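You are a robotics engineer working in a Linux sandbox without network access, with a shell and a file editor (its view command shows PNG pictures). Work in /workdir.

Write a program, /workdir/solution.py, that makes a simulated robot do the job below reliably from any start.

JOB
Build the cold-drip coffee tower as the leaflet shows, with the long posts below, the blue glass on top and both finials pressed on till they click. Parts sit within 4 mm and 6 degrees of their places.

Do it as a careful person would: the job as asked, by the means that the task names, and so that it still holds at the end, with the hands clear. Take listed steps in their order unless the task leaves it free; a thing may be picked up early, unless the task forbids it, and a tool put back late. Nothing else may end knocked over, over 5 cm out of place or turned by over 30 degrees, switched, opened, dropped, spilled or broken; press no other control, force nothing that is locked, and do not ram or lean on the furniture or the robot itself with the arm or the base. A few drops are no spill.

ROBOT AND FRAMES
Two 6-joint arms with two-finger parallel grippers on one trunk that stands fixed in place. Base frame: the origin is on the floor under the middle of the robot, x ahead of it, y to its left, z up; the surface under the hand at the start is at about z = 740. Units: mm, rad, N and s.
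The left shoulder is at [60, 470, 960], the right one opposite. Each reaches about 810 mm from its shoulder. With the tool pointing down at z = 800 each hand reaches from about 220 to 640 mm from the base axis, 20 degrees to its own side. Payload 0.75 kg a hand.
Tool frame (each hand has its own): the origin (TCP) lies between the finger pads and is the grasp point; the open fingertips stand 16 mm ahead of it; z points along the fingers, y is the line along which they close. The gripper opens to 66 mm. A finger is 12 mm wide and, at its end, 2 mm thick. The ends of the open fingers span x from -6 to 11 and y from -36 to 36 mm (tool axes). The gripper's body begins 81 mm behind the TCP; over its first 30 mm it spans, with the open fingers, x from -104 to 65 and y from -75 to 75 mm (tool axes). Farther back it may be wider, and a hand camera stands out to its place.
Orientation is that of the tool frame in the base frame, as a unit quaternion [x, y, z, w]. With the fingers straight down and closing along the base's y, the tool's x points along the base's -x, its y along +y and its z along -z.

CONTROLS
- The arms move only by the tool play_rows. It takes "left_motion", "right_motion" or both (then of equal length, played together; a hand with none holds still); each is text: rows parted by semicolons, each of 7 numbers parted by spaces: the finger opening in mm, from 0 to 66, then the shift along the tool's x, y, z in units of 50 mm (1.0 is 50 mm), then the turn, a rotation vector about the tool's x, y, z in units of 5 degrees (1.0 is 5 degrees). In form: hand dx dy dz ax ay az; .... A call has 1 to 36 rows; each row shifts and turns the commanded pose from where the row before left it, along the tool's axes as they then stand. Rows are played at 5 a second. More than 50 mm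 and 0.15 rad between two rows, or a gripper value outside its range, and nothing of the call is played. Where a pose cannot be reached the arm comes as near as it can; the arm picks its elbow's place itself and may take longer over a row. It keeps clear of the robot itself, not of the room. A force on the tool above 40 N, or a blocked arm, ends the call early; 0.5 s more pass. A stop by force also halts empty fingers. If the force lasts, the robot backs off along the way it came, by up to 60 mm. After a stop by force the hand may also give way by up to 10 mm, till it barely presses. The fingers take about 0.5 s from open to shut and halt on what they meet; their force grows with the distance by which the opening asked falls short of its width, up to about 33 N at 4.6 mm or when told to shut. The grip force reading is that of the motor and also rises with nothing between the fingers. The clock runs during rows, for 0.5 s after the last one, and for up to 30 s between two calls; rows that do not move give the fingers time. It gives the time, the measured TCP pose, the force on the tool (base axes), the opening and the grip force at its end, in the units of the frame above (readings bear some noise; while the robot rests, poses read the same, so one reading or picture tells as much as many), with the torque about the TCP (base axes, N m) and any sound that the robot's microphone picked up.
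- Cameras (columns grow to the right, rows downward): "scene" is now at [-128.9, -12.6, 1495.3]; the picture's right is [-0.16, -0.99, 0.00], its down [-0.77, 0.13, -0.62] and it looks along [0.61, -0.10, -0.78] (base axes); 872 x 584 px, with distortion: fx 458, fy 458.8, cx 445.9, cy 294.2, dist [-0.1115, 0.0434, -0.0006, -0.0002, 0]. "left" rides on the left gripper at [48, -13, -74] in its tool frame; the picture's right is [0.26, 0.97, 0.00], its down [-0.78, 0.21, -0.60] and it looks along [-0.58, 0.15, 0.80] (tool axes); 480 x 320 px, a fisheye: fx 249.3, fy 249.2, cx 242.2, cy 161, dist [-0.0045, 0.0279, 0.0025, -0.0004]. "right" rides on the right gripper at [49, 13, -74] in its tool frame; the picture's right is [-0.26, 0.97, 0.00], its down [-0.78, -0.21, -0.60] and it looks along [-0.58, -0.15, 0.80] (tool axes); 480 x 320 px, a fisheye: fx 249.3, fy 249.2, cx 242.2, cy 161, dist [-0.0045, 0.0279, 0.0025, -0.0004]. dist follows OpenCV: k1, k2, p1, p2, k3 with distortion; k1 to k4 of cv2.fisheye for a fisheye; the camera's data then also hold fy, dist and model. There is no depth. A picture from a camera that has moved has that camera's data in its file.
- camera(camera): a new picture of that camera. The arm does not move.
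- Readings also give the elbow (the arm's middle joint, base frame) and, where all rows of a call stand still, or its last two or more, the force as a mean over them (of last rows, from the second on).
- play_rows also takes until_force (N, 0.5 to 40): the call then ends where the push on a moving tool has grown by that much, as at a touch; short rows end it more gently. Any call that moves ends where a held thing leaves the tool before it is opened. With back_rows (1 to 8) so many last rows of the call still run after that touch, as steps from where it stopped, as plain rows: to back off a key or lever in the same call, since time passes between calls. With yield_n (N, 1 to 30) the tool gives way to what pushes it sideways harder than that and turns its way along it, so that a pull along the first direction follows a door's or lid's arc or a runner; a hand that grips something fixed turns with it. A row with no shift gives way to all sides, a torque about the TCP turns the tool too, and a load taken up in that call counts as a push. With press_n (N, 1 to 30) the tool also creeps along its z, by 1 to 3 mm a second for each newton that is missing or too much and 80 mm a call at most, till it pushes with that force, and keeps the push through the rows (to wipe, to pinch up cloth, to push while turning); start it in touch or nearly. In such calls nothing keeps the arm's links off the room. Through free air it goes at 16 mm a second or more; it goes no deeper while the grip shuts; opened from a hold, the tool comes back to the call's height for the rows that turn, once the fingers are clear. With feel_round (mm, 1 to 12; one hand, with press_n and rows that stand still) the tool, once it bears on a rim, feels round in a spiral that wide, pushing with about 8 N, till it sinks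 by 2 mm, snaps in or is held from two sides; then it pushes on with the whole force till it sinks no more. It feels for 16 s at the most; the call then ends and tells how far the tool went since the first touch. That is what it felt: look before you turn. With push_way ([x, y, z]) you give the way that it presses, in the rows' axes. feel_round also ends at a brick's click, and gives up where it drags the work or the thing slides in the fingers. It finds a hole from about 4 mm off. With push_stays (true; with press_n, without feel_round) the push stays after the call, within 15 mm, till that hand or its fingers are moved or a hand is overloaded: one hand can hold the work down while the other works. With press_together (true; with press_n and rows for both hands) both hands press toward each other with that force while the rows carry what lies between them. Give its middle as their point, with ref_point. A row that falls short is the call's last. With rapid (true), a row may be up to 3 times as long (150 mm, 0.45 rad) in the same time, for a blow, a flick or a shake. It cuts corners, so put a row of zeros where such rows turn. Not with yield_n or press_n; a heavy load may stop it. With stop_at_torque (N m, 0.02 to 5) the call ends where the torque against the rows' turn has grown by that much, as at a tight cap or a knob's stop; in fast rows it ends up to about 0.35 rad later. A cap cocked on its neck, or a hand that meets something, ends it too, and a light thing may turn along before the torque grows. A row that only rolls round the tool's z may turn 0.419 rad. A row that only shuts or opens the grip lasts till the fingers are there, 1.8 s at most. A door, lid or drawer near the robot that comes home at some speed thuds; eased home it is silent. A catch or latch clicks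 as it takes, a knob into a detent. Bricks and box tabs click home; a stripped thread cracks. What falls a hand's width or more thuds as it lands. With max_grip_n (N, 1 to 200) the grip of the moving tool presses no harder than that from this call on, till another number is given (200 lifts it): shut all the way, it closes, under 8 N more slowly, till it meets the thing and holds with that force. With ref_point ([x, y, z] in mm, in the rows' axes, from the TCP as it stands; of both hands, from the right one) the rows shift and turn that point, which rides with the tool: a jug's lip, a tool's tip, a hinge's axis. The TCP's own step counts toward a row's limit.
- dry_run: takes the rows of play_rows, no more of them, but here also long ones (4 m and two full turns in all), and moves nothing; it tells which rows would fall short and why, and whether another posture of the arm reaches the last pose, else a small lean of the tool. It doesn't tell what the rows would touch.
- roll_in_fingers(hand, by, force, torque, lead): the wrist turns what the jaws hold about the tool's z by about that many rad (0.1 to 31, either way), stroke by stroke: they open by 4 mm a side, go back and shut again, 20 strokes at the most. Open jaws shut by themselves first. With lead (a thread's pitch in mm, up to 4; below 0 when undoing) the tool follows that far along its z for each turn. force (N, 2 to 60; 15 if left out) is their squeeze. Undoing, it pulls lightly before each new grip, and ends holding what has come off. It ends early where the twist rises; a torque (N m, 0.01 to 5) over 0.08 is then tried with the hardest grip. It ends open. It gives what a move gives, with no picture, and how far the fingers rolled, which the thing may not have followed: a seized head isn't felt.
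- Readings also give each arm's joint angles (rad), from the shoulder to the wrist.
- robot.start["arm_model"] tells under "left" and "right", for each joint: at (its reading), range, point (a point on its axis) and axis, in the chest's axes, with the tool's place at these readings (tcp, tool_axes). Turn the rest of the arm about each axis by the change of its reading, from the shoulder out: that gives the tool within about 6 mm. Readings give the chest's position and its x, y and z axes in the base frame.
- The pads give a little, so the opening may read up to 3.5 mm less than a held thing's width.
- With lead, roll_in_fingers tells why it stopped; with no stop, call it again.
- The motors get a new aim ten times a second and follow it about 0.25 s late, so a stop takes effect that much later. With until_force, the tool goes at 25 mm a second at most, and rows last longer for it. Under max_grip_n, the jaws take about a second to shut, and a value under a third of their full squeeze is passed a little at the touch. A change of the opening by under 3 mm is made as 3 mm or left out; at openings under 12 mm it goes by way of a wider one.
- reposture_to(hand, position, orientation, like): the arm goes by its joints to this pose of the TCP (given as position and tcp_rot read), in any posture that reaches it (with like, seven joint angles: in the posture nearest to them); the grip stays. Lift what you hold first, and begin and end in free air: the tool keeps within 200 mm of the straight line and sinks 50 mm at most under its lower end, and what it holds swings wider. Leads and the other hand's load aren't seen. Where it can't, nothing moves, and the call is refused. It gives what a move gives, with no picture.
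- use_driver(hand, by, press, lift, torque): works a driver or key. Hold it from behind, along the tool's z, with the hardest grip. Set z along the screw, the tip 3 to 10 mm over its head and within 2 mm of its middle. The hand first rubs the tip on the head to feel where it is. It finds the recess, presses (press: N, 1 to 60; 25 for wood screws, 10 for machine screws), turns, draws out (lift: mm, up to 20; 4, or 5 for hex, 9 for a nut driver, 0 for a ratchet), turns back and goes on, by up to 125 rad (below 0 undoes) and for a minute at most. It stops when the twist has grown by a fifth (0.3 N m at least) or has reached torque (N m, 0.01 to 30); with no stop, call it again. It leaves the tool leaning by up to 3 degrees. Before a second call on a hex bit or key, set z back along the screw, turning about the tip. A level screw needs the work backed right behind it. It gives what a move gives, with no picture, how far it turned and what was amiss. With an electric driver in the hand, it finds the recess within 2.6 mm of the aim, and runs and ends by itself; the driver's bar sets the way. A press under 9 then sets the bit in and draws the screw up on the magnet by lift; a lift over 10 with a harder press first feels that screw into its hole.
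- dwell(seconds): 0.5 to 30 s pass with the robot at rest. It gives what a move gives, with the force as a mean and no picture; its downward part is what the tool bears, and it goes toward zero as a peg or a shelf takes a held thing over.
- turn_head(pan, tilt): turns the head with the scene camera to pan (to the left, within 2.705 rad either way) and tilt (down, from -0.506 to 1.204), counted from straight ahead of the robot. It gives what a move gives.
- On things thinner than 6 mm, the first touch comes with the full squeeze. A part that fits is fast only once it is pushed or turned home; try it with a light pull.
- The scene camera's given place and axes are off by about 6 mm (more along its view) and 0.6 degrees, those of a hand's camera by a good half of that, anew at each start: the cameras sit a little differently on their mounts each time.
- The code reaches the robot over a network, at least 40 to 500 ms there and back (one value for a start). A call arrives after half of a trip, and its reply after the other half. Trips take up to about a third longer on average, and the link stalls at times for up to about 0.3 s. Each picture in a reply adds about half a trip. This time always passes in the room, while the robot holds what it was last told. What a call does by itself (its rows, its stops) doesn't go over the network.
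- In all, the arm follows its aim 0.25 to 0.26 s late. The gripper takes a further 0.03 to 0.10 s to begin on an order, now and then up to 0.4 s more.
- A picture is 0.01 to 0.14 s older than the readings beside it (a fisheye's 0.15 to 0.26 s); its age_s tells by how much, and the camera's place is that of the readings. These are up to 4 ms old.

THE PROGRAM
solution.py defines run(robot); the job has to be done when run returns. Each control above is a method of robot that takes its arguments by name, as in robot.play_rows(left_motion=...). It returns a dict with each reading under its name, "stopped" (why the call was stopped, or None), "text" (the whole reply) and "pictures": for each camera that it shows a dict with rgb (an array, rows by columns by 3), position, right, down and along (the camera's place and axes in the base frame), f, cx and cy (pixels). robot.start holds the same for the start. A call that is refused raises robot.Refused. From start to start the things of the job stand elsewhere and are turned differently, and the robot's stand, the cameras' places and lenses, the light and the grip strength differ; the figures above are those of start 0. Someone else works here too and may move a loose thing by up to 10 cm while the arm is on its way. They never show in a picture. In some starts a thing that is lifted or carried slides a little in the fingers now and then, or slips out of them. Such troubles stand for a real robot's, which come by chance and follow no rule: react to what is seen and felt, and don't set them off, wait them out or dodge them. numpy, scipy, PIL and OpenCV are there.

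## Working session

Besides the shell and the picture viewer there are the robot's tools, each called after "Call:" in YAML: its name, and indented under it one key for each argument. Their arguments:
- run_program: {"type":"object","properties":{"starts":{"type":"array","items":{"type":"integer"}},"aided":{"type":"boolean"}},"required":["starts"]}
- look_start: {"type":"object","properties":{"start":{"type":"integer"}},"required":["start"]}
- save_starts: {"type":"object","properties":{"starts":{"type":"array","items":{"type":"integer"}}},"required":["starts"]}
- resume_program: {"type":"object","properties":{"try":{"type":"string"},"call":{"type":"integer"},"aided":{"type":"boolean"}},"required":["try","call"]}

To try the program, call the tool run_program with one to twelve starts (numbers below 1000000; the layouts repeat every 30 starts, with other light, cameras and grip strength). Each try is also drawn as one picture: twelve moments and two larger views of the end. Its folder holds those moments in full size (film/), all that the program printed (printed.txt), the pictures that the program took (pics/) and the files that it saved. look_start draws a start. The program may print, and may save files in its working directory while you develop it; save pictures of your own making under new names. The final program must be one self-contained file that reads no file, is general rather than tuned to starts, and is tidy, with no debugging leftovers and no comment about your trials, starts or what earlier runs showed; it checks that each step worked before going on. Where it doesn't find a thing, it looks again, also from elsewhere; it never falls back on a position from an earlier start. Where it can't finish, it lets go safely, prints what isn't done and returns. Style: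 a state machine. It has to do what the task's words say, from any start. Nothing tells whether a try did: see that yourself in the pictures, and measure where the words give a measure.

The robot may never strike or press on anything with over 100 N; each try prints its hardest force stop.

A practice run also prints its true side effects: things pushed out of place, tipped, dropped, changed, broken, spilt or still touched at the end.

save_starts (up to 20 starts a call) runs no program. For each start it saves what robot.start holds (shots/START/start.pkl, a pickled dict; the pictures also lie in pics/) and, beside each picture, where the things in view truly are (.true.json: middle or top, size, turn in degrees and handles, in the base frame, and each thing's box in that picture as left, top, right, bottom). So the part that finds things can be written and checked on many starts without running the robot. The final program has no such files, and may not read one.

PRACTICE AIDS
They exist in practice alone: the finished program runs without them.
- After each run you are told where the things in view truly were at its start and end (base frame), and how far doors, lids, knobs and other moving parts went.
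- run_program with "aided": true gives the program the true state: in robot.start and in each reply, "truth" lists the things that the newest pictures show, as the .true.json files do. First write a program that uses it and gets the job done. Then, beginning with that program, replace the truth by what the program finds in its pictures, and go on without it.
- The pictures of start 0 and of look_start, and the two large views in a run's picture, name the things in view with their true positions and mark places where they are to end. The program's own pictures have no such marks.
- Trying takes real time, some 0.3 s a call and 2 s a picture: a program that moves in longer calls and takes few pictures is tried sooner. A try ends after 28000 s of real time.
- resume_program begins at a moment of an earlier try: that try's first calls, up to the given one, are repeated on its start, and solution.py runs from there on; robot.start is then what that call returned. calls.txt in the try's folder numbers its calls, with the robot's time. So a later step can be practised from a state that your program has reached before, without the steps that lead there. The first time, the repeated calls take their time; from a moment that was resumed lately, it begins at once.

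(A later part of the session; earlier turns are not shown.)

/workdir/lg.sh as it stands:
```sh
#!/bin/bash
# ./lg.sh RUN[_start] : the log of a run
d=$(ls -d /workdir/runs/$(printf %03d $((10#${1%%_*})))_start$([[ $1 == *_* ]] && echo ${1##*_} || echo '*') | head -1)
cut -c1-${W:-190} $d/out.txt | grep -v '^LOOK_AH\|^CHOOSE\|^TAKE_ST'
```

```bash
cd /workdir; cat src/60_job*
```

```text
# ---------------------------------------------------------------- the tower

Step = namedtuple("Step", "kind height entry")      # entry: how far above its seat the part may first touch
LOWER = PLATE + LONG                                # undersides of the bridges, above the table
UPPER = LOWER + BRIDGE + SHORT
STEPS = [Step("carafe", PLATE, 7),
         *[Step("long post", PLATE, PIN)] * 2,
         Step("bridge", LOWER, LONG_TENON),
         Step("amber glass", LOWER + BRIDGE - FOOT, FOOT),
         Step("filter", LOWER + BRIDGE - FOOT + 3.8, 55),
         *[Step("short post", LOWER + BRIDGE, LONG_TENON - BRIDGE)] * 2,
         Step("bridge", UPPER, SHORT_TENON),
         *[Step("finial", UPPER + BRIDGE, SHORT_TENON - BRIDGE)] * 2,
         Step("blue glass", UPPER + BRIDGE - FOOT, FOOT),
         Step("lid", UPPER + BRIDGE - FOOT + 72.6, 8)]
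PAIRED = ("long post", "short post", "finial")


class Tower:
    """The parts that stand on the base, in the leaflet's order, and the seat of the next one."""

    def __init__(self, base):
        self.base, self.built, self.clicked = base, [], set()

    @property
    def step(self):
        return STEPS[len(self.built)]

    @property
    def kind(self):
        return self.step.kind

    def open_sides(self):
        if self.kind not in PAIRED:
            return [0]
        return [side for side in (-1, 1) if not any(part.kind == self.kind and part.local.p[0] * side > 0
                                                    for part in self.built)]

    def place(self, side):
        """The next part's place by the leaflet, in the base's frame."""
        return Pose((side * SPAN, 0, self.step.height))

    def seats(self, part, side):
        """Whether the part sits in the next place."""
        return (part.kind == self.kind and part.carrier is self.base and not part.doubted
                and part.local.lean < (2.2 if part.kind == "carafe" else 5) * DEGREE
                and np.hypot(*offset_of(part, part.local, self.place(side))) < 3.5)

    def fast(self, part):
        return part.kind != "finial" or part in self.clicked

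    def admit(self, part):
        """Counts a part as built if it is home in an open place."""
        home = self.fast(part) and any(self.seats(part, side) for side in self.open_sides())
        self.built += [part] * home
        return home

    def outlook(self, kind, loose):
        """How things will stand when the last part of a kind has its turn, with its seat and entry."""
        kinds = [step.kind for step in STEPS]
        last = max(number for number, other in enumerate(kinds) if other == kind)
        poses = [self.base.pose * Pose((SPAN * (other in PAIRED) * (-1) ** number, 0, height))
                 for number, (other, height, _) in enumerate(STEPS)]
        added = [poses[number].out(SHAPES[kinds[number]].skin) for number in range(len(self.built), last)]
        gone = [part for part in loose if part.kind in STYLES and part.kind not in kinds[last:]]
        return Outlook(gone, np.vstack(added + [np.zeros((0, 3))])), poses[last], STEPS[last].entry

    def seat(self, side):
        """The next part's pose that suits the parts below it, as they stand."""
        seat = self.place(side)
        posts = sorted([part for part in self.built if "post" in part.kind and part.kind != self.kind][-2:],
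                       key=lambda part: part.local.p[0])
        tips = [part.local.out(part.shape.high * UP) for part in posts]
        if self.kind == "bridge":
            seat.p[:2], span = (tips[0] + tips[1])[:2] / 2, tips[1] - tips[0]
            seat.R = about_z(np.arctan2(span[1], span[0]))
        elif self.kind in ("short post", "finial"):
            seat.p[:2] = tips[side > 0][:2]
        elif tips:
            seat.p[:2] = [part for part in self.built if part.kind not in PAIRED][-1].local.p[:2]
        return self.base.pose * seat


def offset_of(part, pose, seat):
    """How far a part at this pose lies beside the seat and above it, at its worse hole or its rim's highest point."""
    if part.kind != "bridge":
        return length((pose.p - seat.p)[:2]), pose.p[2] - seat.p[2] + part.shape.high[0] * (seat.inverse() * pose).lean
    holes = np.array([[-SPAN, 0, 0], [SPAN, 0, 0]])
    misses = pose.out(holes) - seat.out(holes * np.sign(pose.R[:, 0] @ seat.R[:, 0]))
    return np.linalg.norm(misses[:, :2], axis=1).max(), misses[:, 2].max()


# ---------------------------------------------------------------- the job

IN_HAND = np.array([1.5, 0.4, 1.5, 0.015, 0.05, 0.015])      # how a part may settle in the fingers
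SEATED = np.array([0.8, 0.8, 1.5, 0.012, 0.012, 0.006])      # how a part may settle on its seat
COCKED = np.array([1.2, 1.2, 1.5, 0.05, 0.05, 0.006])        # how the carafe may hang on its ring
SLID = np.array([6, 0.5, 6, 0.04, 0.2, 0.04])                # how a part may slide in the fingers
CLICK = "snap"                                                # what the microphone makes of a finial going home
STRADDLE = 8.5                                                # the opening at which both fingers bear on a finial's top
SETBACKS = 14                                                 # troubles and stops with one part before giving up

Visit = namedtuple("Visit", "part spot sight")


class Job:
    """The state machine: each state is a method that does its work and returns the next state."""

    def __init__(self, robot):
        self.robot = robot
        self.world = World(robot.start)
        self.planner = Planner(self.world)
        self.tower = Tower(self.world.base)
        self.servos = {arm: Servo(robot, self.world, arm) for arm in self.world.arms}
        self.part = self.arm = self.hold = self.stop = self.spin = self.side = None
        self.busy = []               # the postures that the holding arm takes at the part's goal
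        self.setbacks, self.tries, self.retried = 0, 0, False
        self.shares = {}             # what each camera's last close look has found
        self.searched = []           # the visits paid in search of missing parts

    def run(self):
        state = self.survey
        while state:
            try:
                state = state()
            except (Trouble, self.robot.Refused) as trouble:
                print("trouble:", trouble)
                self.setbacks += 1
                state = self.give_up if self.setbacks > SETBACKS else self.recover

    # ------------------------------------------------------------ states

    def survey(self):
        """Finds the parts with the head's camera, then lets each hand find its own true place among them."""
        world = self.world
        self.robot.turn_head(pan=-0.1, tilt=0.88)
        self.park(*world.arms)
        view = self.snap(world.head)
        for part in world.missing:
            world.find(part, view, world.head, 0, fallen=False)
            part.doubted = not part.known
        world.fit(view, world.head)
        world.map_table(view)
        for part in world.parts:
            if part.known and not part.carrier and world.beyond.query(part.pose.p)[0] < 10:
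                part.forget()
        for arm in world.arms:
            self.calibrate(arm)
            self.park(arm)
        return self.take_stock

    def take_stock(self):
        """Checks that the loose parts are where they were."""
        if len(self.tower.built) == len(STEPS):
            return self.finish
        if self.setbacks > SETBACKS:
            return self.give_up
        if any(map(self.tower.admit, self.loose())):
            return self.take_stock
        self.scan(self.world.head)
        if self.world.missing:
            return self.comb
        self.searched = []
        return self.regain if self.arm and self.arm.held else self.look_ahead

    def comb(self):
        """Looks for a missing part with a hand's camera: where it seems to be, where it was, then all round."""
        world, part = self.world, self.world.missing[0]
        done = [visit for visit in self.searched if visit.part is part]
        grid = table_grid((240, 430, 620), np.arange(-500, 500, 180)).reshape(-1, 3)
        spots = [(spot, 1) for spot in (part.trace, *sorted(grid, key=lambda spot: length(spot - part.trace)))]
        for spot, limit in ([(part.middle, 3)] if part.known else []) + spots:
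            sights = [visit.sight for visit in done if length(visit.spot - spot) < 45]
            if len(sights) < limit and len(done) < len(spots) + 8:
                break
        else:
            self.searched, self.setbacks = [], self.setbacks + SETBACKS // 2
            raise Trouble(f"cannot find the {part.kind}")
        points = spot + min(part.shape.reach, 40) * np.array([(0.5, 0, 0), (-0.5, 0, 0), (0, 0.5, 0), (0, -0.5, 0)])
        aim = points, 200 if limit > 1 else 250, len(sights) * 15 * DEGREE, sights[-1] if sights else None
        arm = self.viewer(*aim)
        if self.view_from(arm, *aim):
            self.scan(arm.camera)
        self.searched.append(Visit(part, spot, spot - arm.camera.pose.p))
        if not part.known and len(done) < 2:
            self.park(*world.arms)
        return self.take_stock

    def look_ahead(self):
        """Moves aside a part that the growing tower would bar from the hands."""
        planner, tower, loose = self.planner, self.tower, self.loose()
        for part in loose:
            near = length((part.pose.p - tower.base.pose.p)[:2]) < 260
            if near and part.kind in STYLES and part.carrier is not tower.base:
                outlook, seat, entry = tower.outlook(part.kind, loose)
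                later = min(planner.takings(part, outlook).values(), default=99)
                takings, plan = planner.takings(part) if later > RELAY else {}, None
                if min(takings.values(), default=99) < later - RELAY:
                    plan = planner.shunt(part, takings, planner.settings(part, seat, entry, outlook), outlook)
                elif later == 99:
                    plan = planner.unblock(part, loose)
                if plan:
                    return self.begin(plan)
        return self.choose

    def choose(self):
        """Picks the part, arm and hold for the next step; of two seats the harder one comes first."""
        planner, tower, options = self.planner, self.tower, []
        parts = [part for part in self.loose() if part.kind == tower.kind]
        takings = {part: planner.takings(part) for part in [part for part in parts if part.carrier is tower.base] or parts}
        for side in tower.open_sides():
            settings = planner.settings(next(iter(takings)), tower.seat(side), tower.step.entry)
            plans = [plan for part in takings if (plan := planner.transfer(part, takings[part], settings))]
            if plans:
                options.append((min(settings.values()), min(plans, key=lambda plan: plan.cost), side))
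        if options:
            return self.begin(*max(options, key=lambda option: option[0])[1:])
        for part in takings:
            if plan := planner.unblock(part, self.loose()):
                return self.begin(plan)
        raise Trouble(f"no way to bring the {tower.kind} to its seat")

    def begin(self, plan, side=None):
        _, self.part, self.arm, self.hold, self.stop = plan
        self.side, self.spin, self.tries, self.retried = side, None, 0, False
        return self.approach

    def approach(self):
        """Brings the open fingers round the part, looking at it on the way."""
        part, arm, hold, servo = self.part, self.arm, self.hold, self.servos[self.arm]
        stance = self.planner.taking(self.planner.room(arm, part), part, hold)
        self.travel(arm, stance.postures[1], hold.opening, stance.postures)
        for back in (25, 0):
            believed = part.pose
            if self.find_near(part, arm.camera, leeway(part)) < AGREES:
                part.doubt()
            if part.doubted or (np.abs(believed.twist_to(part.pose)) > anyhow(12, 0.25)).any():
                raise Trouble(f"the {part.kind} is not where it was")
            target = hold.beside(part.pose * stance.spin * hold.tool, back)
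            servo.line(target, stride=14)
        if length(target.p - arm.pose.p) > 1.5:
            servo.line(target, stride=5)
        return self.grasp

    def grasp(self):
        """Shuts the fingers, lifts the part straight up and sees how it lies in them."""
        part, arm, servo = self.part, self.arm, self.servos[self.arm]
        servo.fingers(0)
        if not self.holding():
            part.doubt()
            raise Trouble(f"the fingers missed the {part.kind}")
        if part.carrier:
            part.carrier.loosen(on_table(1, 0.01))
        rise = lift_of(part)
        part.put(centred(arm.pose.inverse() * part.pose, arm.pad, part.kind), IN_HAND, arm)
        arm.held, servo.heard = part, ""
        servo.lag.load(STYLES[part.kind].mass)
        servo.line(arm.pose.shifted(rise * UP), stride=9)
        self.watch(arm)
        return self.carry

    def carry(self):
        """Brings the part above its seat, with the other hand's camera watching from the side."""
        part, arm, observer = self.part, self.arm, self.world.other(self.arm)
        stance = self.stance()
        if not stance:
            raise Trouble(f"the {part.kind} cannot be set down as it is held")
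        self.spin, self.busy = stance.spin, stance.postures
        eye = (arm.tool(self.busy[0]) * arm.camera.local).p
        posted = not self.stop and self.post(observer, eye)
        posted &= not self.travel(arm, self.busy[1], 0, self.busy)
        part.loosen(IN_HAND)
        if not self.stop and not posted:
            self.post(observer, eye)
        return self.set_down if self.stop else self.align

    def set_down(self):
        """Stands the part on the table."""
        for height in (6, -1):
            self.watch(self.arm)
            self.servos[self.arm].line(self.tool_at(height), stride=7, learn=height > 0)
        self.let_go(Pose(self.stop.p + (self.part.pose.p - self.stop.p) * (1, 1, 0), (self.stop * self.spin).R),
                    on_table(2, 0.02), None)
        if self.stop.lean > TOPPLED:
            self.part.doubt()
        self.setbacks += 1
        return self.take_stock

    def align(self):
        """Lowers the part to just above the first touch, until it is true to its seat."""
        servo, hover = self.servos[self.arm], self.entry() + 7
        self.watch(*self.world.arms)
        self.check_base()
        for way in [[hover]] + 3 * [[hover + 14, hover]]:
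            servo.line(*map(self.tool_at, way), stride=6, still=2)
            self.watch(*self.world.arms)
            if self.offset()[0] < STYLES[self.part.kind].play:
                break
        return self.insert

    def insert(self):
        """Tries the part a little way into its seat, and if it goes, all the way."""
        stages = [(self.entry() - 8, self.entry() - 3)] * (self.entry() > 10)
        for height, enough in stages + [(-1.3, 3.0)]:
< truncated lines 306-344 >
...s * (rise > 0):
                self.look(watcher.camera)
        self.bear_down(touch, (10, 18, 25, 31, 37, 43))
        self.let_go(part.local, SEATED, self.world.base)
        self.tries += 1
        return self.inspect if self.tower.fast(part) or self.tries == 6 else self.tamp

    def inspect(self):
        """Checks with the hands' cameras that the part is home."""
        part, shares = self.part, []
        for arm in (self.arm, self.world.other(self.arm)):
            shares.append(self.find_near(part, arm.camera, ASTRAY))
            if shares[-1] > 0.7 and self.tower.seats(part, self.side):
                break
        if max(shares) < AGREES:
            part.doubt()
        if not self.tower.admit(part):
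            raise Trouble(f"the {part.kind} is not home")
        self.setbacks = 0
        return self.take_stock

    def recover(self):
        """Works out what has become of the part in hand, and brings the hand clear to go on from there."""
        part, arm = self.part, self.arm
        if not arm:
            return self.take_stock if all(arm.calibrated for arm in self.world.arms) else self.survey
        servo = self.servos[arm]
        self.planner.failures[part, arm, self.hold] += 1
        if arm.held and self.holding():
            beside, above = self.offset() if self.spin else (99, 0)
            if beside < 30 and above < self.entry() + HOVER - 5:
                servo.line(arm.pose.shifted((self.entry() + HOVER - above) * UP), stride=6, learn=False)
            self.jostle()
            self.find_near(part, arm.camera, SLID)
            return self.take_stock
        if arm.held:
            part.forget()
            arm.held = None
            servo.lag.load(0)
        servo.fingers(max(self.hold.opening, arm.opening))
        self.arm = None
        if part.doubted or Room(self.world, arm).clearance(arm.q, arm.opening) < 15:
            servo.line(self.hold.beside(arm.pose, 40), stride=10)
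            self.scan(arm.camera)
        self.check_tower()
        return self.take_stock

    def regain(self):
        """Tries again with the part that is still held; if that has failed before, by way of the table."""
        if self.stop or self.retried or not self.stance():
            self.stop = self.planner.way_down(self.part, self.arm, self.hold) or self.stop
        self.retried = True
        return self.carry

    def finish(self):
        """Clears the hands away and makes sure that the tower still stands."""
        self.park(*self.world.arms)
        self.check_tower()
        self.park(*self.world.arms)
        print("the tower is built")

    def give_up(self):
        """Sets down what is held, clears the hands away and tells what is left undone."""
        for attempt in (self.put_away, *(partial(self.park, arm) for arm in self.world.arms)):
            try:
                attempt()
            except (Trouble, self.robot.Refused) as trouble:
                print("trouble:", trouble)
        print("not done:", ", ".join(step.kind for step in STEPS[len(self.tower.built):]) or "parking the arms")

    def put_away(self):
        if self.arm and self.arm.held and self.holding():
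            self.stop = self.planner.way_down(self.part, self.arm, self.hold)
            if self.stop:
                self.carry()
                self.set_down()

    # ------------------------------------------------------------ looking

    def snap(self, camera):
        return self.world.open_view(camera, self.robot.camera(camera=camera.name)["pictures"][camera.name])

    def look(self, camera):
        view = self.snap(camera)
        return view, self.world.fit(view, camera)

    def calibrate(self, arm):
        """Lets a hand's camera see the parts from several places, which tells where the arm's joints truly stand."""
        near, agreed = np.array([260, -200.0 * arm.side, TABLE]), 0
        centre = self.world.base.pose.p if self.world.base.known else self.world.base.trace
        for target, distance, pitch in 2 * ((near + (170, 0, 0), 330, 0), (near, 240, 0), (centre, 220, 40)):
            if agreed < 3 and self.view_from(arm, target[None], distance, pitch * DEGREE):
                shares = [share for body, share in self.look(arm.camera)[1].items() if body.slot]
                agreed += np.median(shares or [0]) > SURE
        if agreed < 2:
            raise Trouble(f"the {arm.name} hand's camera does not see the parts where the head's does")
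        arm.calibrated = True

    def scan(self, camera):
        """Searches a picture for the loose parts that are missing, or that it does not show well where they should be."""
        world = self.world
        view, shares = self.look(camera)
        for part in self.loose():
            if part.carrier not in world.arms and (part in world.missing or shares.get(part, 1) < SURE):
                before = shares.get(part, 0)
                share = self.search(part, view, camera, before)
                if part.known and camera is not world.head and share > SURE and world.clear_in(view, part):
                    part.doubted = False
                elif part in shares and before < 0.25 and share == before and camera is not world.head:
                    part.forget()
                if share > before and len(world.group(part)) > 1:
                    shares.update(world.fit(view, camera, world.group(part)))

    def search(self, part, view, camera, share):
        """Searches a view for a part: round its believed pose, in its seat and all over; tells the best share."""
        world, tower = self.world, self.tower
        if part.known and 0 < share < SURE:
            share = world.seek(part, view, camera, share, leeway(part))
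        if part.known and not part.doubted:
            if share > SURE:
                return share
            before = part.middle
            found = world.find(part, view, camera, share, fallen=False)
            if found > share or share < 0.25:
                part.doubted, part.trace = True, np.r_[before[:2], TABLE]
            return found
        if not part.known and part.kind == tower.kind and world.base.known:
            for side in tower.open_sides():
                part.put(tower.place(side), SEATED, world.base)
                if (found := world.seek(part, view, camera, 0, ASTRAY)) > SURE:
                    return found
            part.anchor = part.carrier = None
        if part.carrier and share > SURE:
            return share
        return world.find(part, view, camera, share, fallen=True)

    def find_near(self, part, camera, sigmas):
        """Looks at a part, and if it does not show well, round about it; tells the share of its outline found."""
        view, self.shares[camera] = self.look(camera)
        share = self.shares[camera].get(part, 0)
        if part in self.shares[camera] and share < SURE:
            share = self.world.seek(part, view, camera, share, sigmas)
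        if not part.carrier and part.pose.lean > TOPPLED:
            share = self.world.find(part, view, camera, share, fallen=True)
        return share

    def check_base(self):
        """Makes sure that the hands' last pictures showed the base where it is believed to be."""
        base = self.world.base
        if not self.tower.built and max(shares.get(base, 0) for shares in self.shares.values()) < SURE:
            base.doubt()
            raise Trouble("the base is not where it was")

    def check_tower(self):
        """Makes sure that the built parts are still there, from near by if the head's camera does not show one well."""
        built, shares = self.tower.built, self.look(self.world.head)[1]
        for number, part in enumerate(built):
            if shares.get(part, 1) < AGREES and part.kind != "filter":
                arm = self.viewer(*(aim := (part.middle[None], 200, 35 * DEGREE)))
                gone = self.view_from(arm, *aim) and self.find_near(part, arm.camera, ASTRAY) < 0.25
                if gone and part in self.shares[arm.camera]:
                    del built[number:]
                    part.forget()
                    raise Trouble(f"the {part.kind} is no longer on the tower")

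    def watch(self, *arms):
        """Looks at the held part, the holding hand first."""
        shares = [self.find_near(self.part, arm.camera, SLID) for arm in sorted(arms, key=lambda arm: not arm.held)]
        if not self.holding():
            raise Trouble(f"the {self.part.kind} has left the fingers")
        if max(shares) < AGREES:
            raise Trouble(f"the {self.part.kind} is not seen in the fingers")

    def viewer(self, *aim):
        """The free arm that has the best viewpoint."""
        return min((arm for arm in self.world.arms if not arm.held), key=lambda arm: min(
            (cost for cost, _ in self.planner.viewpoints(self.planner.room(arm, None), *aim)), default=99))

    def view_from(self, arm, points, distance, pitch, across=None, busy=()):
        """Takes the arm to where its camera sees the points, clear of the busy postures of the other arm."""
        other = self.world.other(arm)
        for balls in (np.vstack([other.balls(q, WIDE) for q in (other.q, *busy)]), None):
            for _, goal in self.planner.viewpoints(Room(self.world, arm, other=balls), points, distance, pitch, across)[:3]:
                if self.go(arm, goal, WIDE):
                    return True
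            if busy:
                break
            self.park(other)
        return False

    def post(self, observer, eye):
        """Sets the other hand to watch the joint that is being made, across the line of sight from an eye."""
        seat, wide = self.goal().shifted(self.entry() * UP), self.part.kind == "bridge"
        points = seat.out([(x, 0, z) for z in (-5, 15) for x in ((-SPAN, SPAN) if wide else (0,))])
        return self.view_from(observer, points, 190 if wide else 150, 35 * DEGREE, seat.p - eye, self.busy)

    # ------------------------------------------------------------ moving

    def go(self, arm, goal, opening):
        """Takes the arm to a posture if there is a free way, slowly where it is narrow."""
        room = Room(self.world, arm)
        width = arm.opening if arm.held else max(opening, arm.opening)
        way = room.route(goal, width, self.world.random)
        if way:
            self.servos[arm].grip = opening
            self.servos[arm].traverse(way, lambda q: np.clip(8 + room.clearance(q, width, True), 14, 45))
        return bool(way)

    def travel(self, arm, goal, opening, busy=()):
        """Takes the arm to a posture; tells whether the other arm had to make way, for it or for the busy postures."""
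        other = self.world.other(arm)
        mine, theirs = np.vstack([arm.balls(q, WIDE) for q in (goal, *busy)]), other.balls(other.q, other.opening)
        apart = np.linalg.norm(mine[:, None, :3] - theirs[:, :3], axis=2) - mine[:, 3:] - theirs[:, 3]
        if apart.min() > 22 and self.go(arm, goal, opening):
            return False
        self.park(other)
        if not self.go(arm, goal, opening):
            raise Trouble(f"no free way for the {arm.name} arm")
        return True

    def park(self, *arms):
        for arm in arms:
            point = np.array([230, -520.0 * arm.side, 1020])
            goal = arm.joints(Pose(point, heading(arm.bearing(point), 0)))
            if np.abs(goal - arm.q).max() > 0.1 and not self.go(arm, goal, 0 if arm.held else WIDE):
                raise Trouble(f"no free way back for the {arm.name} arm")

    def sink(self, height, enough):
        """Lowers the held part towards a height above its seat; tells whether it has come low enough."""
        self.servos[self.arm].line(self.tool_at(height), stride=5, learn=False, still=2)
        self.jostle()
        self.watch(*self.world.arms)
        return self.offset()[1] < enough

    def bear_down(self, touch, forces):
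        """Pushes down from the touch with one force after another until there is a click or the hand slides away."""
        arm, servo, drift = self.arm, self.servos[self.arm], np.zeros(3)
        try:
            for newtons in forces:
                if CLICK in servo.heard or length(touch.p - arm.pose.p) > 4.5:
                    break
                servo.push(touch.shifted(-drift), newtons)
                drift += 0.6 * (arm.pose.p - touch.p) * (1, 1, 0)
            servo.push(arm.pose, 0)
        except Trouble as trouble:
            print("trouble:", trouble)
        self.jostle()
        if CLICK in servo.heard:
            self.tower.clicked.add(self.part)

    def let_go(self, pose, sigmas, carrier):
        """Opens the fingers and draws the hand back from the part, which is then believed at this pose."""
        arm, servo = self.arm, self.servos[self.arm]
        servo.fingers(self.hold.opening)
        arm.held = None
        servo.lag.load(0)
        self.part.put(pose, sigmas, carrier)
        servo.line(self.hold.beside(arm.pose, APPROACH), stride=14, still=2)

    # ------------------------------------------------------------ reckoning

    def loose(self):
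        return [part for part in self.world.parts if part not in self.tower.built]

    def goal(self):
        return self.stop or self.tower.seat(self.side)

    def entry(self):
        return 0.0 if self.stop else self.tower.step.entry

    def stance(self):
        """How the arm would stand with the held part at its goal."""
        return self.planner.setting(self.planner.room(self.arm, self.part), self.part, self.hold, self.goal(),
                                    self.entry(), self.part.local.inverse())

    def tool_at(self, height):
        """The tool's pose that has the held part this far above its goal."""
        return (self.goal() * self.spin * self.part.local.inverse()).shifted(height * UP)

    def offset(self):
        return offset_of(self.part, self.part.pose, self.goal())

    def holding(self):
        return -8 < self.arm.opening - self.hold.width < 4

    def jostle(self):
        """Allows for what a touch may have done to the held part and to the tower."""
        self.part.loosen(IN_HAND * 0.7)
        self.world.base.loosen(on_table(0.3, 0.002))
        for part in self.tower.built:
            part.loosen(SEATED * (0.2, 0.2, 0, 0.2, 0.2, 0.2))


def leeway(part):
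    """By how much a part may be off from where it is believed to rest."""
    return on_table(6, 0.15) + ASTRAY * (part.carrier is not None or part.pose.lean > 0.03)


def centred(pose, pad, kind):
    """A part's pose in the tool frame once the fingers have drawn it square between them."""
    axes = pose.R[:, [2, 0] if kind == "bridge" else [2]].T
    twist = np.zeros(6)
    for axis in axes:
        if abs(axis[1]) < 0.2:
            twist[3:] -= axis[1] * unit(np.cross(axis, (0, 1, 0)))
    pose = Pose(pad).nudged(twist) * Pose(-pad) * pose
    return pose if kind == "bridge" else pose.shifted((0, pad[1] - pose.p[1], 0))


def run(robot):
    Job(robot).run()
```

```bash
cd /workdir; cat src/50_plan*
```

```text
# ---------------------------------------------------------------- planning

RELAY = 5.0          # what an extra stop on the table counts for, in units of strain
APPROACH = 55.0      # how far from a part the hand first stops to look
HOVER = 22.0         # how far above the first possible touch a carried part first stops
SIGHT = unit(np.array([-0.40, -0.08, 0.91]))      # where the right hand's camera sees past the open fingers


Stance = namedtuple("Stance", "cost spin postures")
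Outlook = namedtuple("Outlook", "gone added")             # parts that will have left, and points that will be taken
Plan = namedtuple("Plan", "cost part arm hold stop")      # stop: a resting place on the way, or None


class Style:
    """How a kind of part is handled.

    height and width tell where the pads take it, opening how wide they come, play how far to the side
    it may be off as it enters its seat, and lift how far it has to rise to be free of a peg or a seat.
    """

    def __init__(self, height, width, opening, play, pitch=20, slant=0, mass=0.03, lift=42):
        self.height, self.width, self.opening, self.play, self.lift = height, width, opening, play, lift
        self.pitch, self.slant, self.mass = pitch * DEGREE, slant * DEGREE, mass


STYLES = {
    "carafe": Style(38, 60, WIDE, 1.3, pitch=30, slant=50, mass=0.12),
    "long post": Style(84, 19, 36, 1.6, pitch=30),
    "short post": Style(54, 19, 36, 1.9, pitch=30),
    "bridge": Style(12.5, 28, 44, 1.8, pitch=15),
    "amber glass": Style(46, 55, WIDE, 2.2, pitch=30, slant=50, mass=0.12),
    "blue glass": Style(60, 58, WIDE, 2.2, pitch=30, slant=50, mass=0.12),
    "filter": Style(62, 13, 32, 2.5, lift=70),
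    "finial": Style(18, 21, 40, 1.6),
    "lid": Style(26, 17, 36, 1.9),
}


class Hold:
    """A way to hold a part: the tool's pose in the part's frame, and how much it is to be avoided."""

    def __init__(self, style, point, yaw, pitch, width=None, cost=0.0, shy=0.0):
        axes = heading(yaw, pitch)
        self.tool = Pose(np.asarray(point) - axes @ (PAD + shy * UP), axes)
        self.width = width or style.width
        self.opening = min(WIDE, style.opening - style.width + self.width)
        self.cost = cost + ((pitch - style.pitch) / 0.55) ** 2
        self.back = -axes.T @ heading(yaw, max(pitch, style.slant))[:, 2]

    def beside(self, tool, back=0.0, rise=0.0):
        """The tool's pose drawn back along its way of approach, and raised."""
        return tool.shifted(back * tool.R @ self.back + rise * UP)


def holds_of(kind):
    style = STYLES[kind]
    if kind != "bridge":
        return [Hold(style, (0, 0, style.height), 0, pitch) for pitch in np.r_[0:50:10, 45:86:5] * DEGREE]
    holds = []
    for pitch in np.arange(0, 46, 15) * DEGREE:
        for flip in (0, np.pi):
            holds.append(Hold(style, (50, 0, style.height), flip, pitch))
            for angle in np.array([50, 90, 130]) * DEGREE:
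                point = 29.7 * np.cos(angle), 29.7 * np.sin(angle), style.height
                holds.append(Hold(style, point, angle + flip + np.pi / 2, pitch, 11.8, 1.5 + 3 * pitch))
    return holds


def fallen_holds_of(kind):
    """Holds for a part that lies on its side or on its head; a thin one is taken with the very tips of the fingers."""
    style = STYLES[kind]
    height, width = (9.7, 59) if kind == "lid" else (style.height, style.width)
    return [Hold(style, (0, 0, height if pitch < 100 else min(height, SHAPES[kind].middle[2])), 0, pitch * DEGREE,
                 width, shy=max(0, 12.5 - width / 2)) for pitch in np.r_[40:100:5, 100:150:10]]


HOLDS = {kind: holds_of(kind) for kind in STYLES}
FALLEN_HOLDS = {kind: fallen_holds_of(kind) for kind in STYLES if kind in BALANCE}


def spins_of(kind):
    """The turns about its own axis that leave a part looking the same."""
    return [Pose(R=about_z(a)) for a in np.arange(0, 360, 180 if kind == "bridge" else 6) * DEGREE]


def lift_of(part):
    """How far a part is raised straight up when it is taken."""
    return 25.0 if part.carrier is None else STYLES[part.kind].lift


def strain(q):
    """How awkward a posture is: wrist rolled far or nearly straight, elbow nearly straight or folded, shoulder low."""
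    excess = np.maximum(0, [(1.0 - q[2]) / 0.3, (q[2] - 2.7) / 0.15, (q[1] - 1.1) / 0.07,
                            (0.45 - abs(q[4])) / 0.2, (0.25 - abs(q[4])) / 0.05])
    return (q[3] / 1.1) ** 2 + (q[5] / 1.7) ** 2 + 0.5 * (q[4] < 0) + excess @ excess


def unhandiness(pose, arm):
    """What it counts for that a part is left leaning, and with its top pointing away from the arm."""
    return 20 * pose.lean - 6 * pose.R[:2, 2] @ unit((arm.shoulder - pose.p)[:2])


def span(a, b):
    """Roughly how many millimetres the hand travels between two postures."""
    return np.linalg.norm((np.asarray(b) - a) * (600, 600, 450, 200, 220, 100), axis=-1)


def from_deck(points):
    return np.linalg.norm(np.maximum(points[:, [0, 2]] - (DECK_FRONT, DECK_TOP), 0), axis=1)


def grow_way(start, goal, free, random):
    """Grows a tree of free steps from either end until they meet; gives the way without its detours, or None."""
    trees = [[(start, None)], [(goal, None)]]
    for attempt in range(700):
        target = start + random.random() * (goal - start) + random.normal(size=6) * (0.3, 0.35, 0.35, 0.3, 0.3, 0.3)
        target, tips = np.clip(target - (0, 0.25, 0, 0, 0, 0), *LIMITS), []
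        for tree, steps in zip(trees[::1 - 2 * (attempt % 2)], (2, 99)):
            node = tree[span(target, [q for q, _ in tree]).argmin()]
            for _ in range(steps):
                far = span(node[0], target)
                q = node[0] + (target - node[0]) * min(1, 45 / max(far, 1))
                if far < 1 or not free(node[0], q):
                    break
                node = q, node
                tree.append(node)
            tips.append(node)
            target = node[0]
        if span(tips[0][0], tips[1][0]) < 1:
            halves = [[], []]
            for half, node in zip(halves, tips[::1 - 2 * (attempt % 2)]):
                while node:
                    half.append(node[0])
                    node = node[1]
            rest, way = halves[0][::-1][1:] + halves[1][1:], [start]
            while rest:
                index = next((i for i in range(len(rest) - 1, 0, -1) if free(way[-1], rest[i])), 0)
                way, rest = way + [rest[index]], rest[index + 1:]
            return way
    return None


class Room:
    """The free space around one arm as things stand."""

    def __init__(self, world, arm, touched=None, other=None, outlook=None):
        """touched: a part that the fingers may touch; other: balls of the other arm, if not where it is now."""
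        self.arm = arm
        outlook = outlook or Outlook([], np.zeros((0, 3)))
        skins = {part: part.pose.out(part.shape.skin) for part in world.parts
                 if part.known and part is not arm.held and part not in outlook.gone}
        fixed = [world.backdrop, outlook.added]
        self.things = cKDTree(np.vstack(fixed + list(skins.values())))
        self.untouched = cKDTree(np.vstack(fixed + [skin for part, skin in skins.items() if part is not touched]))
        partner = world.other(arm)
        self.other = partner.balls(partner.q, partner.opening) if other is None else other
        self.floor = world.floor
        self.load = np.zeros((0, 3))
        if arm.held:
            skin = arm.held.shape.skin
            self.load = arm.held.local.out(skin[::1 + len(skin) // 60])

    def clearance(self, q, opening, loaded=False):
        """By how much the nearest piece of the arm, and of its load if asked, is farther from harm than it must be."""
        balls = self.arm.balls(q, opening)
        links, hand = len(LINK_RADII), len(LINK_RADII) + len(HAND_BALLS)
        if loaded and len(self.load):
            balls = np.vstack([balls, np.c_[self.arm.tool(q).out(self.load), np.full(len(self.load), 3)]])
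        centres, radii = balls[:, :3], balls[:, 3]
        x, y, z = centres.T
        gaps = np.r_[self.things.query(centres[:hand], distance_upper_bound=130)[0] - 8,
                     self.untouched.query(centres[hand:], distance_upper_bound=100)[0] - 2]
        ground = np.where(y > 570, TABLE + 180, np.where(y < -670, TABLE + 100, self.floor))
        gaps[3:] = np.minimum(gaps, z - ground - 6 * (np.arange(len(z)) < hand))[3:]
        gaps = np.minimum(gaps, from_deck(centres) - 10)
        column = np.hypot(np.hypot(x - 60, np.abs(y) - 470), np.maximum(z - 950, 0)) - 85
        gaps[links:] = np.minimum(gaps, column)[links:]
        for others, first in ((self.other, 0), (balls[:3], links)):
            apart = np.linalg.norm(centres[first:, None] - others[:, :3], axis=2) - others[:, 3]
            gaps[first:] = np.minimum(gaps[first:], apart.min(1, initial=999) - 15)
        return float((gaps - radii).min())

    def allowed(self, q, opening):
        """Whether the robot's own guard, which goes by the readings, lets the hand come this near the deck."""
        stand, offsets = self.arm.errors()
        balls = self.arm.balls(q - offsets, opening)[len(LINK_RADII):]
        return (from_deck(stand.into(balls[:, :3])) - balls[:, 3]).min() > 8

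    def raised(self, q, rise):
        """The posture with the hand higher, and drawn in as far as the reach demands."""
        pose = self.arm.tool(q)
        inward = unit((self.arm.shoulder - pose.p) * (1, 1, 0))
        for draw in (0, 0.3, 0.6, 1):
            result = self.arm.joints(pose.shifted(rise * (UP + draw * inward)), q)
            if result is not None and result[2] > min(q[2], 0.7):
                return result
        return q

    def route(self, goal, opening, random):
        """Postures by which to reach the goal, or None; near either end the margin may be as small as it is there."""
        start = self.arm.q
        ends = [(q, self.clearance(q, opening, True)) for q in (start, goal)]

        def free(a, b):
            for t in sorted(np.linspace(0, 1, 2 + int(span(a, b) / (8 + margin)))[1:], key=lambda t: abs(t - 0.6)):
                q = a + t * (b - a)
                if self.clearance(q, opening, True) < min(margin, *(gap - 2 + 0.15 * span(q, end) for end, gap in ends)):
                    return False
            return True

        for margin in (20, 12, 6):
            for first, last in sorted(product((0, 50, 110, 190), repeat=2), key=sum):
                way = [start, self.raised(start, first), self.raised(goal, last), goal]
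                if all(free(a, b) for a, b in zip(way, way[1:])):
                    return way[1:]
            way = grow_way(start, goal, free, random)
            if way:
                return way[1:]
        return None

    def stance(self, pose, kind, hold, tool, offsets):
        """The best turn of a part about its axis for the tool to be at it, and at each (back, rise) from there.

        tool is the tool's pose in the part's frame. Returns a Stance, or None.
        """
        options = []
        for spin in spins_of(kind):
            askew = abs((pose * spin * tool).R[2, 1])
            if askew < 0.7 and (q := self.arm.joints(pose * spin * tool)) is not None:
                options.append((strain(q) + 12 * askew ** 2, 12 * askew ** 2, spin, q))
        best = None
        for cost, extra, spin, q in sorted(options, key=lambda option: option[0]):
            if best and cost > best.cost:
                break
            postures = [q] + [self.arm.joints(hold.beside(pose * spin * tool, *offset), q) for offset in offsets]
            if any(p is None or p[4] * q[4] < 0 or abs(p[4]) < 0.08 for p in postures):
                continue
            gaps = [self.clearance(p, hold.opening) for p in postures]
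            cost = extra + max(map(strain, postures)) + (max(0, 20 - min(gaps[1:])) / 14) ** 2 + 4 * max(0, -min(gaps))
            if min(gaps) > -4 and (not best or cost < best.cost) and self.allowed(q, hold.opening):
                best = Stance(cost, spin, postures)
        return best


class Planner:
    """Chooses arms, holds, resting places and viewpoints."""

    def __init__(self, world):
        self.world = world
        self.failures = Counter()        # by part, arm and hold; what fails again and again is avoided

    def room(self, arm, part, outlook=None):
        """The room of an arm that handles a part, supposing that the other arm makes way."""
        return Room(self.world, arm, part, np.zeros((0, 4)), outlook)

    def taking(self, room, part, hold):
        return room.stance(part.pose, part.kind, hold, hold.tool, ((APPROACH, 0), (25, 0), (0, lift_of(part))))

    def setting(self, room, part, hold, place, entry, tool=None):
        return room.stance(place, part.kind, hold, tool or hold.tool, ((0, entry + HOVER), (25, 0), (APPROACH, 0)))

    def costs(self, part, holds, stance_of, outlook):
        """For each arm and hold that has a stance its cost, the cheapest first."""
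        rooms = [self.room(arm, part, outlook) for arm in self.world.arms]
        found = [((room.arm, hold), stance.cost + hold.cost / 2 + max(0, self.failures[part, room.arm, hold] - 1))
                 for room in rooms for hold in holds[part.kind] if (stance := stance_of(room, hold))]
        return dict(sorted(found, key=lambda entry: entry[1]))

    def takings(self, part, outlook=None):
        holds = FALLEN_HOLDS if part.kind in BALANCE and part.pose.lean > TOPPLED else HOLDS
        return self.costs(part, holds, lambda room, hold: self.taking(room, part, hold), outlook)

    def settings(self, part, seat, entry, outlook=None):
        return self.costs(part, HOLDS, lambda room, hold: self.setting(room, part, hold, seat, entry), outlook)

    def transfer(self, part, takings, settings):
        """The cheapest way to bring a part to a seat, or None.

        Where no hold suits both ends, the part is first set down on the table, to be taken anew.
        """
        plans = [Plan(takings[key] + settings[key], part, *key, None) for key in takings if key in settings]
        if min((plan.cost for plan in plans), default=99) > RELAY + min(settings.values(), default=0):
            plans.append(self.shunt(part, takings, settings) or self.turn_over(part, takings))
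        return min(filter(None, plans), key=lambda plan: plan.cost, default=None)

    def shunt(self, part, takings, settings, outlook=None, shun=None):
        """The best way to set a part down where it can then be taken for its seat, or None."""
        if not takings or not settings:
            return None
        plans = []
        rooms = [{arm: self.room(arm, part, when) for arm in self.world.arms} for when in (None, outlook)]
        for spot in self.resting_places(part, [next(iter(table))[0] for table in (takings, settings)], shun=shun):
            ends = []
            for table, room in zip((takings, settings), rooms):
                options = ((table[arm, hold] + hold.cost / 2 + found.cost, arm, hold) for arm, hold in table
                           if (found := self.setting(room[arm], part, hold, spot, 0)))
                ends.append(min(islice(options, 3), key=lambda end: end[0], default=None))
            if all(ends):
                plans.append(Plan(RELAY + 0.5 * ends[0][0] + ends[1][0], part, *ends[0][1:], spot))
        return min(plans, key=lambda plan: plan.cost, default=None)

    def turn_over(self, part, takings):
        """The best way to lay a fallen part down anew, more upright or with its top towards the arm, or None."""
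        plans = []
        for arm in self.world.arms * (part.pose.lean > TOPPLED):
            room, holds = self.room(arm, part), [hold for taker, hold in takings if taker is arm]
            for spot, hold in product(self.lying_places(part, arm) if holds else [], holds):
                if stance := self.setting(room, part, hold, spot, 0):
                    cost = takings[arm, hold] + stance.cost + unhandiness(spot, arm)
                    plans.append(Plan(2 * RELAY + cost, part, arm, hold, spot))
        return min(plans, key=lambda plan: plan.cost, default=None)

    def way_down(self, part, arm, hold):
        """The best resting place for a part as it is held, or None."""
        room = self.room(arm, part)
        options = [(stance.cost + unhandiness(spot, arm), spot)
                   for spot in self.resting_places(part, [arm]) + self.lying_places(part, arm)
                   if (stance := self.setting(room, part, hold, spot, 0, part.local.inverse()))]
        return min(options, key=lambda option: option[0], default=(0, None))[1]

    def unblock(self, part, loose):
        """The best way to move aside a neighbour that keeps the hands from a part, or None."""
        plans, now = [], min(self.takings(part).values(), default=99)
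        for other in loose:
            if other is not part and other.kind in STYLES and length((other.pose.p - part.pose.p)[:2]) < 200:
                later = min(self.takings(part, Outlook([other], np.zeros((0, 3)))).values(), default=99)
                takings = self.takings(other) if later < now - 2 * RELAY else {}
                plan = self.shunt(other, takings, takings, shun=part)
                if plan:
                    plans.append(plan._replace(cost=plan.cost + later))
        return min(plans, key=lambda plan: plan.cost, default=None)

    def lying_places(self, part, arm):
        """Free places for a part on its side; the lid is let go aslant, and drops onto its plug."""
        leans = [lean for lean in leans_of(part.kind) if lean < 3] + [TOPPLED + 0.02] * (part.kind == "lid")
        return self.resting_places(part, [arm], [rest for lean in leans for rest in tilted(part.kind, lean, 12)])

    def resting_places(self, part, arms, rests=None, shun=None):
        """A few free places on the table that suit the arms, well away from a part that is to be shunned."""
        world, spots = self.world, self.world.bare_table
        others = cKDTree(np.vstack([world.backdrop] + [other.pose.out(other.shape.skin) for other in world.parts
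                                                       if other.known and other is not part])[:, :2])
        table, places = cKDTree(spots), []
        rests = standing(part.kind)[::6] if rests is None else rests
        for rest in rests:
            points = spots[:, None] + rest.out(part.shape.skin[:: 1 + len(part.shape.skin) // 40]) * (1, 1, 0)
            gaps = others.query(points[..., :2])[0].min(1)
            costs = (np.maximum(0, 85 - gaps) / 25) ** 2 + 99 * ((gaps < 28) | (table.query(points)[0].max(1) > 25))
            if shun:
                costs += 99 * (np.linalg.norm(spots - shun.pose.p, axis=1) < 200)
            costs += 2 * np.mean([((np.linalg.norm((spots - arm.shoulder)[:, :2], axis=1) - 500) / 120) ** 2
                                  for arm in arms], 0)
            for _ in range(5 if len(rests) == 1 else 2):
                best = costs.argmin()
                if costs[best] < 99:
                    places.append(rest.shifted(spots[best] - TABLE * UP))
                costs[np.linalg.norm(spots - spots[best], axis=1) < 60] = 99
        return places

    def viewpoints(self, room, points, distance, pitch, across=None, margin=20):
        """Costs and postures for the arm's camera to see the points, the best first; across is another line of sight."""
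        arm, middle, options = room.arm, np.mean(points, 0), []
        for swing in np.arange(-75, 76, 15) * DEGREE:
            for lean in np.arange(-20, 61, 10) * DEGREE:
                axes = heading(arm.bearing(middle) + swing, lean)
                sight = axes @ (SIGHT * (1, arm.side, 1))
                for far in distance * np.array([1, 1.25, 1.55, 2, 2.6]):
                    q = arm.joints(Pose(middle - far * sight - axes @ arm.camera.mount.p, axes))
                    if q is not None and abs(q[3]) < 1.45:
                        cost = 0.4 * strain(q) + ((lean - pitch) / 0.35) ** 2 + 3 * (far / distance - 1)
                        if across is not None:
                            cost += 4 * (unit(sight[:2]) @ unit(across[:2])) ** 2
                        options.append((cost, q, middle - far * sight))
        found = []
        things = [(part.shape, part.pose) for part in self.world.parts
                  if part.known and not part.doubted and part.carrier not in self.world.arms]
        for cost, q, eye in sorted(options, key=lambda option: option[0]):
            if len(found) >= 5 and cost > min(c for c, _ in found) or len(found) > 40:
                break
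            if room.clearance(q, WIDE) > margin:
                far = np.linalg.norm(points - eye, axis=1)
                hidden = screened(eye, points, room.other) | (cast_all(things, eye, unit(points - eye))[0] < far - 25)
                found.append((cost + 10 * hidden.mean(), q))
        return sorted(found, key=lambda option: option[0])
```

```bash
cd /workdir; W=170 ./lg.sh 61_106 | grep -n -E "^(APPROACH|RECOVER|COMB|LOOK|CHOOSE|##)|find " | sed -n 1,400p | tail -75 | head -50; ls runs/061_start106 runs/061_start106/dump | head -30
```

```text
425:      find finial right fallen True was [ 550.4 -325.2  749.7] 94 -> 94 False cpu 0.0
428:      find finial right fallen True was [ 550.4 -325.3  749.7] 92 -> 92 False cpu 0.0
442:      find finial scene fallen True was [ 550.  -324.3  749.7] 100 -> 100 False cpu 0.0
443:COMB [10] call 355 t 664 real 2235 
446:      find finial right fallen True was [ 550.3 -324.2  749.7] 91 -> 91 False cpu 0.0
448:APPROACH [10] call 359 t 676 real 2263 finial right pitch 75 w 21 side -1 stop [ 550.4 -324.   749.7] at [ 550.3 -324.3  749.7]
451:      find finial right fallen True was [ 550.1 -324.3  749.7] 94 -> 94 False cpu 0.0
454:      find finial right fallen True was [ 550.1 -324.4  749.7] 92 -> 92 False cpu 0.0
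468:      find finial scene fallen True was [ 550.  -323.7  749.7] 100 -> 100 False cpu 0.0
469:COMB [10] call 375 t 707 real 2314 
472:      find finial right fallen True was [ 550.3 -323.8  749.7] 97 -> 97 False cpu 0.0
474:APPROACH [10] call 379 t 719 real 2342 finial right pitch 75 w 21 side -1 stop [ 550.4 -324.   749.7] at [ 550.3 -323.9  749.7]
477:      find finial right fallen True was [ 550.1 -324.   749.7] 92 -> 92 False cpu 0.0
480:      find finial right fallen True was [ 550.1 -324.1  749.7] 94 -> 94 False cpu 0.0
494:      find finial scene fallen True was [ 549.7 -325.1  749.7] 100 -> 100 False cpu 0.0
495:COMB [10] call 395 t 751 real 2392 
498:      find finial right fallen True was [ 549.7 -325.   749.7] 92 -> 92 False cpu 0.0
500:APPROACH [10] call 399 t 762 real 2413 finial right pitch 75 w 21 side -1 stop [ 550.4 -324.   749.7] at [ 549.7 -325.   749.7]
503:      find finial right fallen True was [ 549.5 -325.   749.7] 92 -> 92 False cpu 0.0
506:      find finial right fallen True was [ 549.5 -325.   749.7] 90 -> 90 False cpu 0.0
520:      find finial scene fallen True was [ 550.3 -324.6  749.7] 100 -> 100 False cpu 0.0
521:COMB [10] call 415 t 791 real 2459 
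524:      find finial right fallen True was [ 550.6 -324.6  749.7] 100 -> 100 False cpu 0.0
526:APPROACH [10] call 419 t 803 real 2485 finial right pitch 75 w 21 side -1 stop [ 550.4 -324.   749.7] at [ 550.6 -324.7  749.7]
529:      find finial right fallen True was [ 550.4 -324.7  749.7] 92 -> 92 False cpu 0.0
532:      find finial right fallen True was [ 550.5 -324.8  749.7] 92 -> 92 False cpu 0.0
546:      find finial scene fallen True was [ 550.6 -324.2  749.7] 100 -> 100 False cpu 0.0
547:COMB [10] call 435 t 835 real 2535 
550:      find finial right fallen True was [ 550.6 -324.3  749.7] 95 -> 95 False cpu 0.0
552:APPROACH [10] call 439 t 847 real 2567 finial right pitch 75 w 21 side -1 stop [ 550.4 -324.   749.7] at [ 550.7 -324.3  749.7]
555:      find finial right fallen True was [ 550.6 -324.4  749.7] 94 -> 94 False cpu 0.0
558:      find finial right fallen True was [ 550.6 -324.5  749.7] 90 -> 90 False cpu 0.0
572:      find finial scene fallen True was [ 550.5 -323.2  749.7] 100 -> 100 False cpu 0.0
573:COMB [10] call 455 t 881 real 2619 
576:      find finial right fallen True was [ 550.5 -323.3  749.7] 95 -> 95 False cpu 0.0
578:APPROACH [10] call 459 t 893 real 2648 finial right pitch 75 w 21 side -1 stop [ 550.4 -324.   749.7] at [ 550.6 -323.3  749.7]
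581:      find finial right fallen True was [ 550.4 -323.4  749.7] 94 -> 94 False cpu 0.0
584:      find finial right fallen True was [ 550.5 -323.5  749.7] 90 -> 90 False cpu 0.0
598:      find finial scene fallen True was [ 550.4 -324.4  749.7] 100 -> 100 False cpu 0.0
599:COMB [10] call 475 t 926 real 2700 
602:      find finial right fallen True was [ 550.5 -324.5  749.7] 90 -> 90 False cpu 0.0
604:APPROACH [10] call 479 t 938 real 2724 finial right pitch 75 w 21 side -1 stop [ 550.4 -324.   749.7] at [ 550.6 -324.6  749.7]
607:      find finial right fallen True was [ 550.5 -324.7  749.7] 92 -> 92 False cpu 0.0
610:      find finial right fallen True was [ 550.5 -324.7  749.7] 96 -> 96 False cpu 0.0
624:      find finial scene fallen True was [ 551.3 -323.2  749.7] 100 -> 100 False cpu 0.0
625:COMB [10] call 495 t 970 real 2772 
628:      find finial right fallen True was [ 551.5 -323.6  749.7] 95 -> 95 False cpu 0.0
630:APPROACH [10] call 499 t 982 real 2799 finial right pitch 75 w 21 side -1 stop [ 550.4 -324.   749.7] at [ 551.6 -323.6  749.7]
633:      find finial right fallen True was [ 551.5 -323.6  749.7] 92 -> 92 False cpu 0.0
636:      find finial right fallen True was [ 551.5 -323.7  749.7] 92 -> 92 False cpu 0.0
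runs/061_start106:
calls.txt
dump
film
film.png
out.txt
ov
pics
printed.txt
solution.py

runs/061_start106/dump:
moves.pkl
s000_survey.pkl
s018_take_stock.pkl
s019_approach.pkl
s019_choose.pkl
s019_look_ahead.pkl
s024_grasp.pkl
s027_carry.pkl
s031_align.pkl
s036_insert.pkl
s039_release.pkl
s041_inspect.pkl
s042_take_stock.pkl
s043_approach.pkl
s043_choose.pkl
s043_look_ahead.pkl
s050_grasp.pkl
s053_carry.pkl
```

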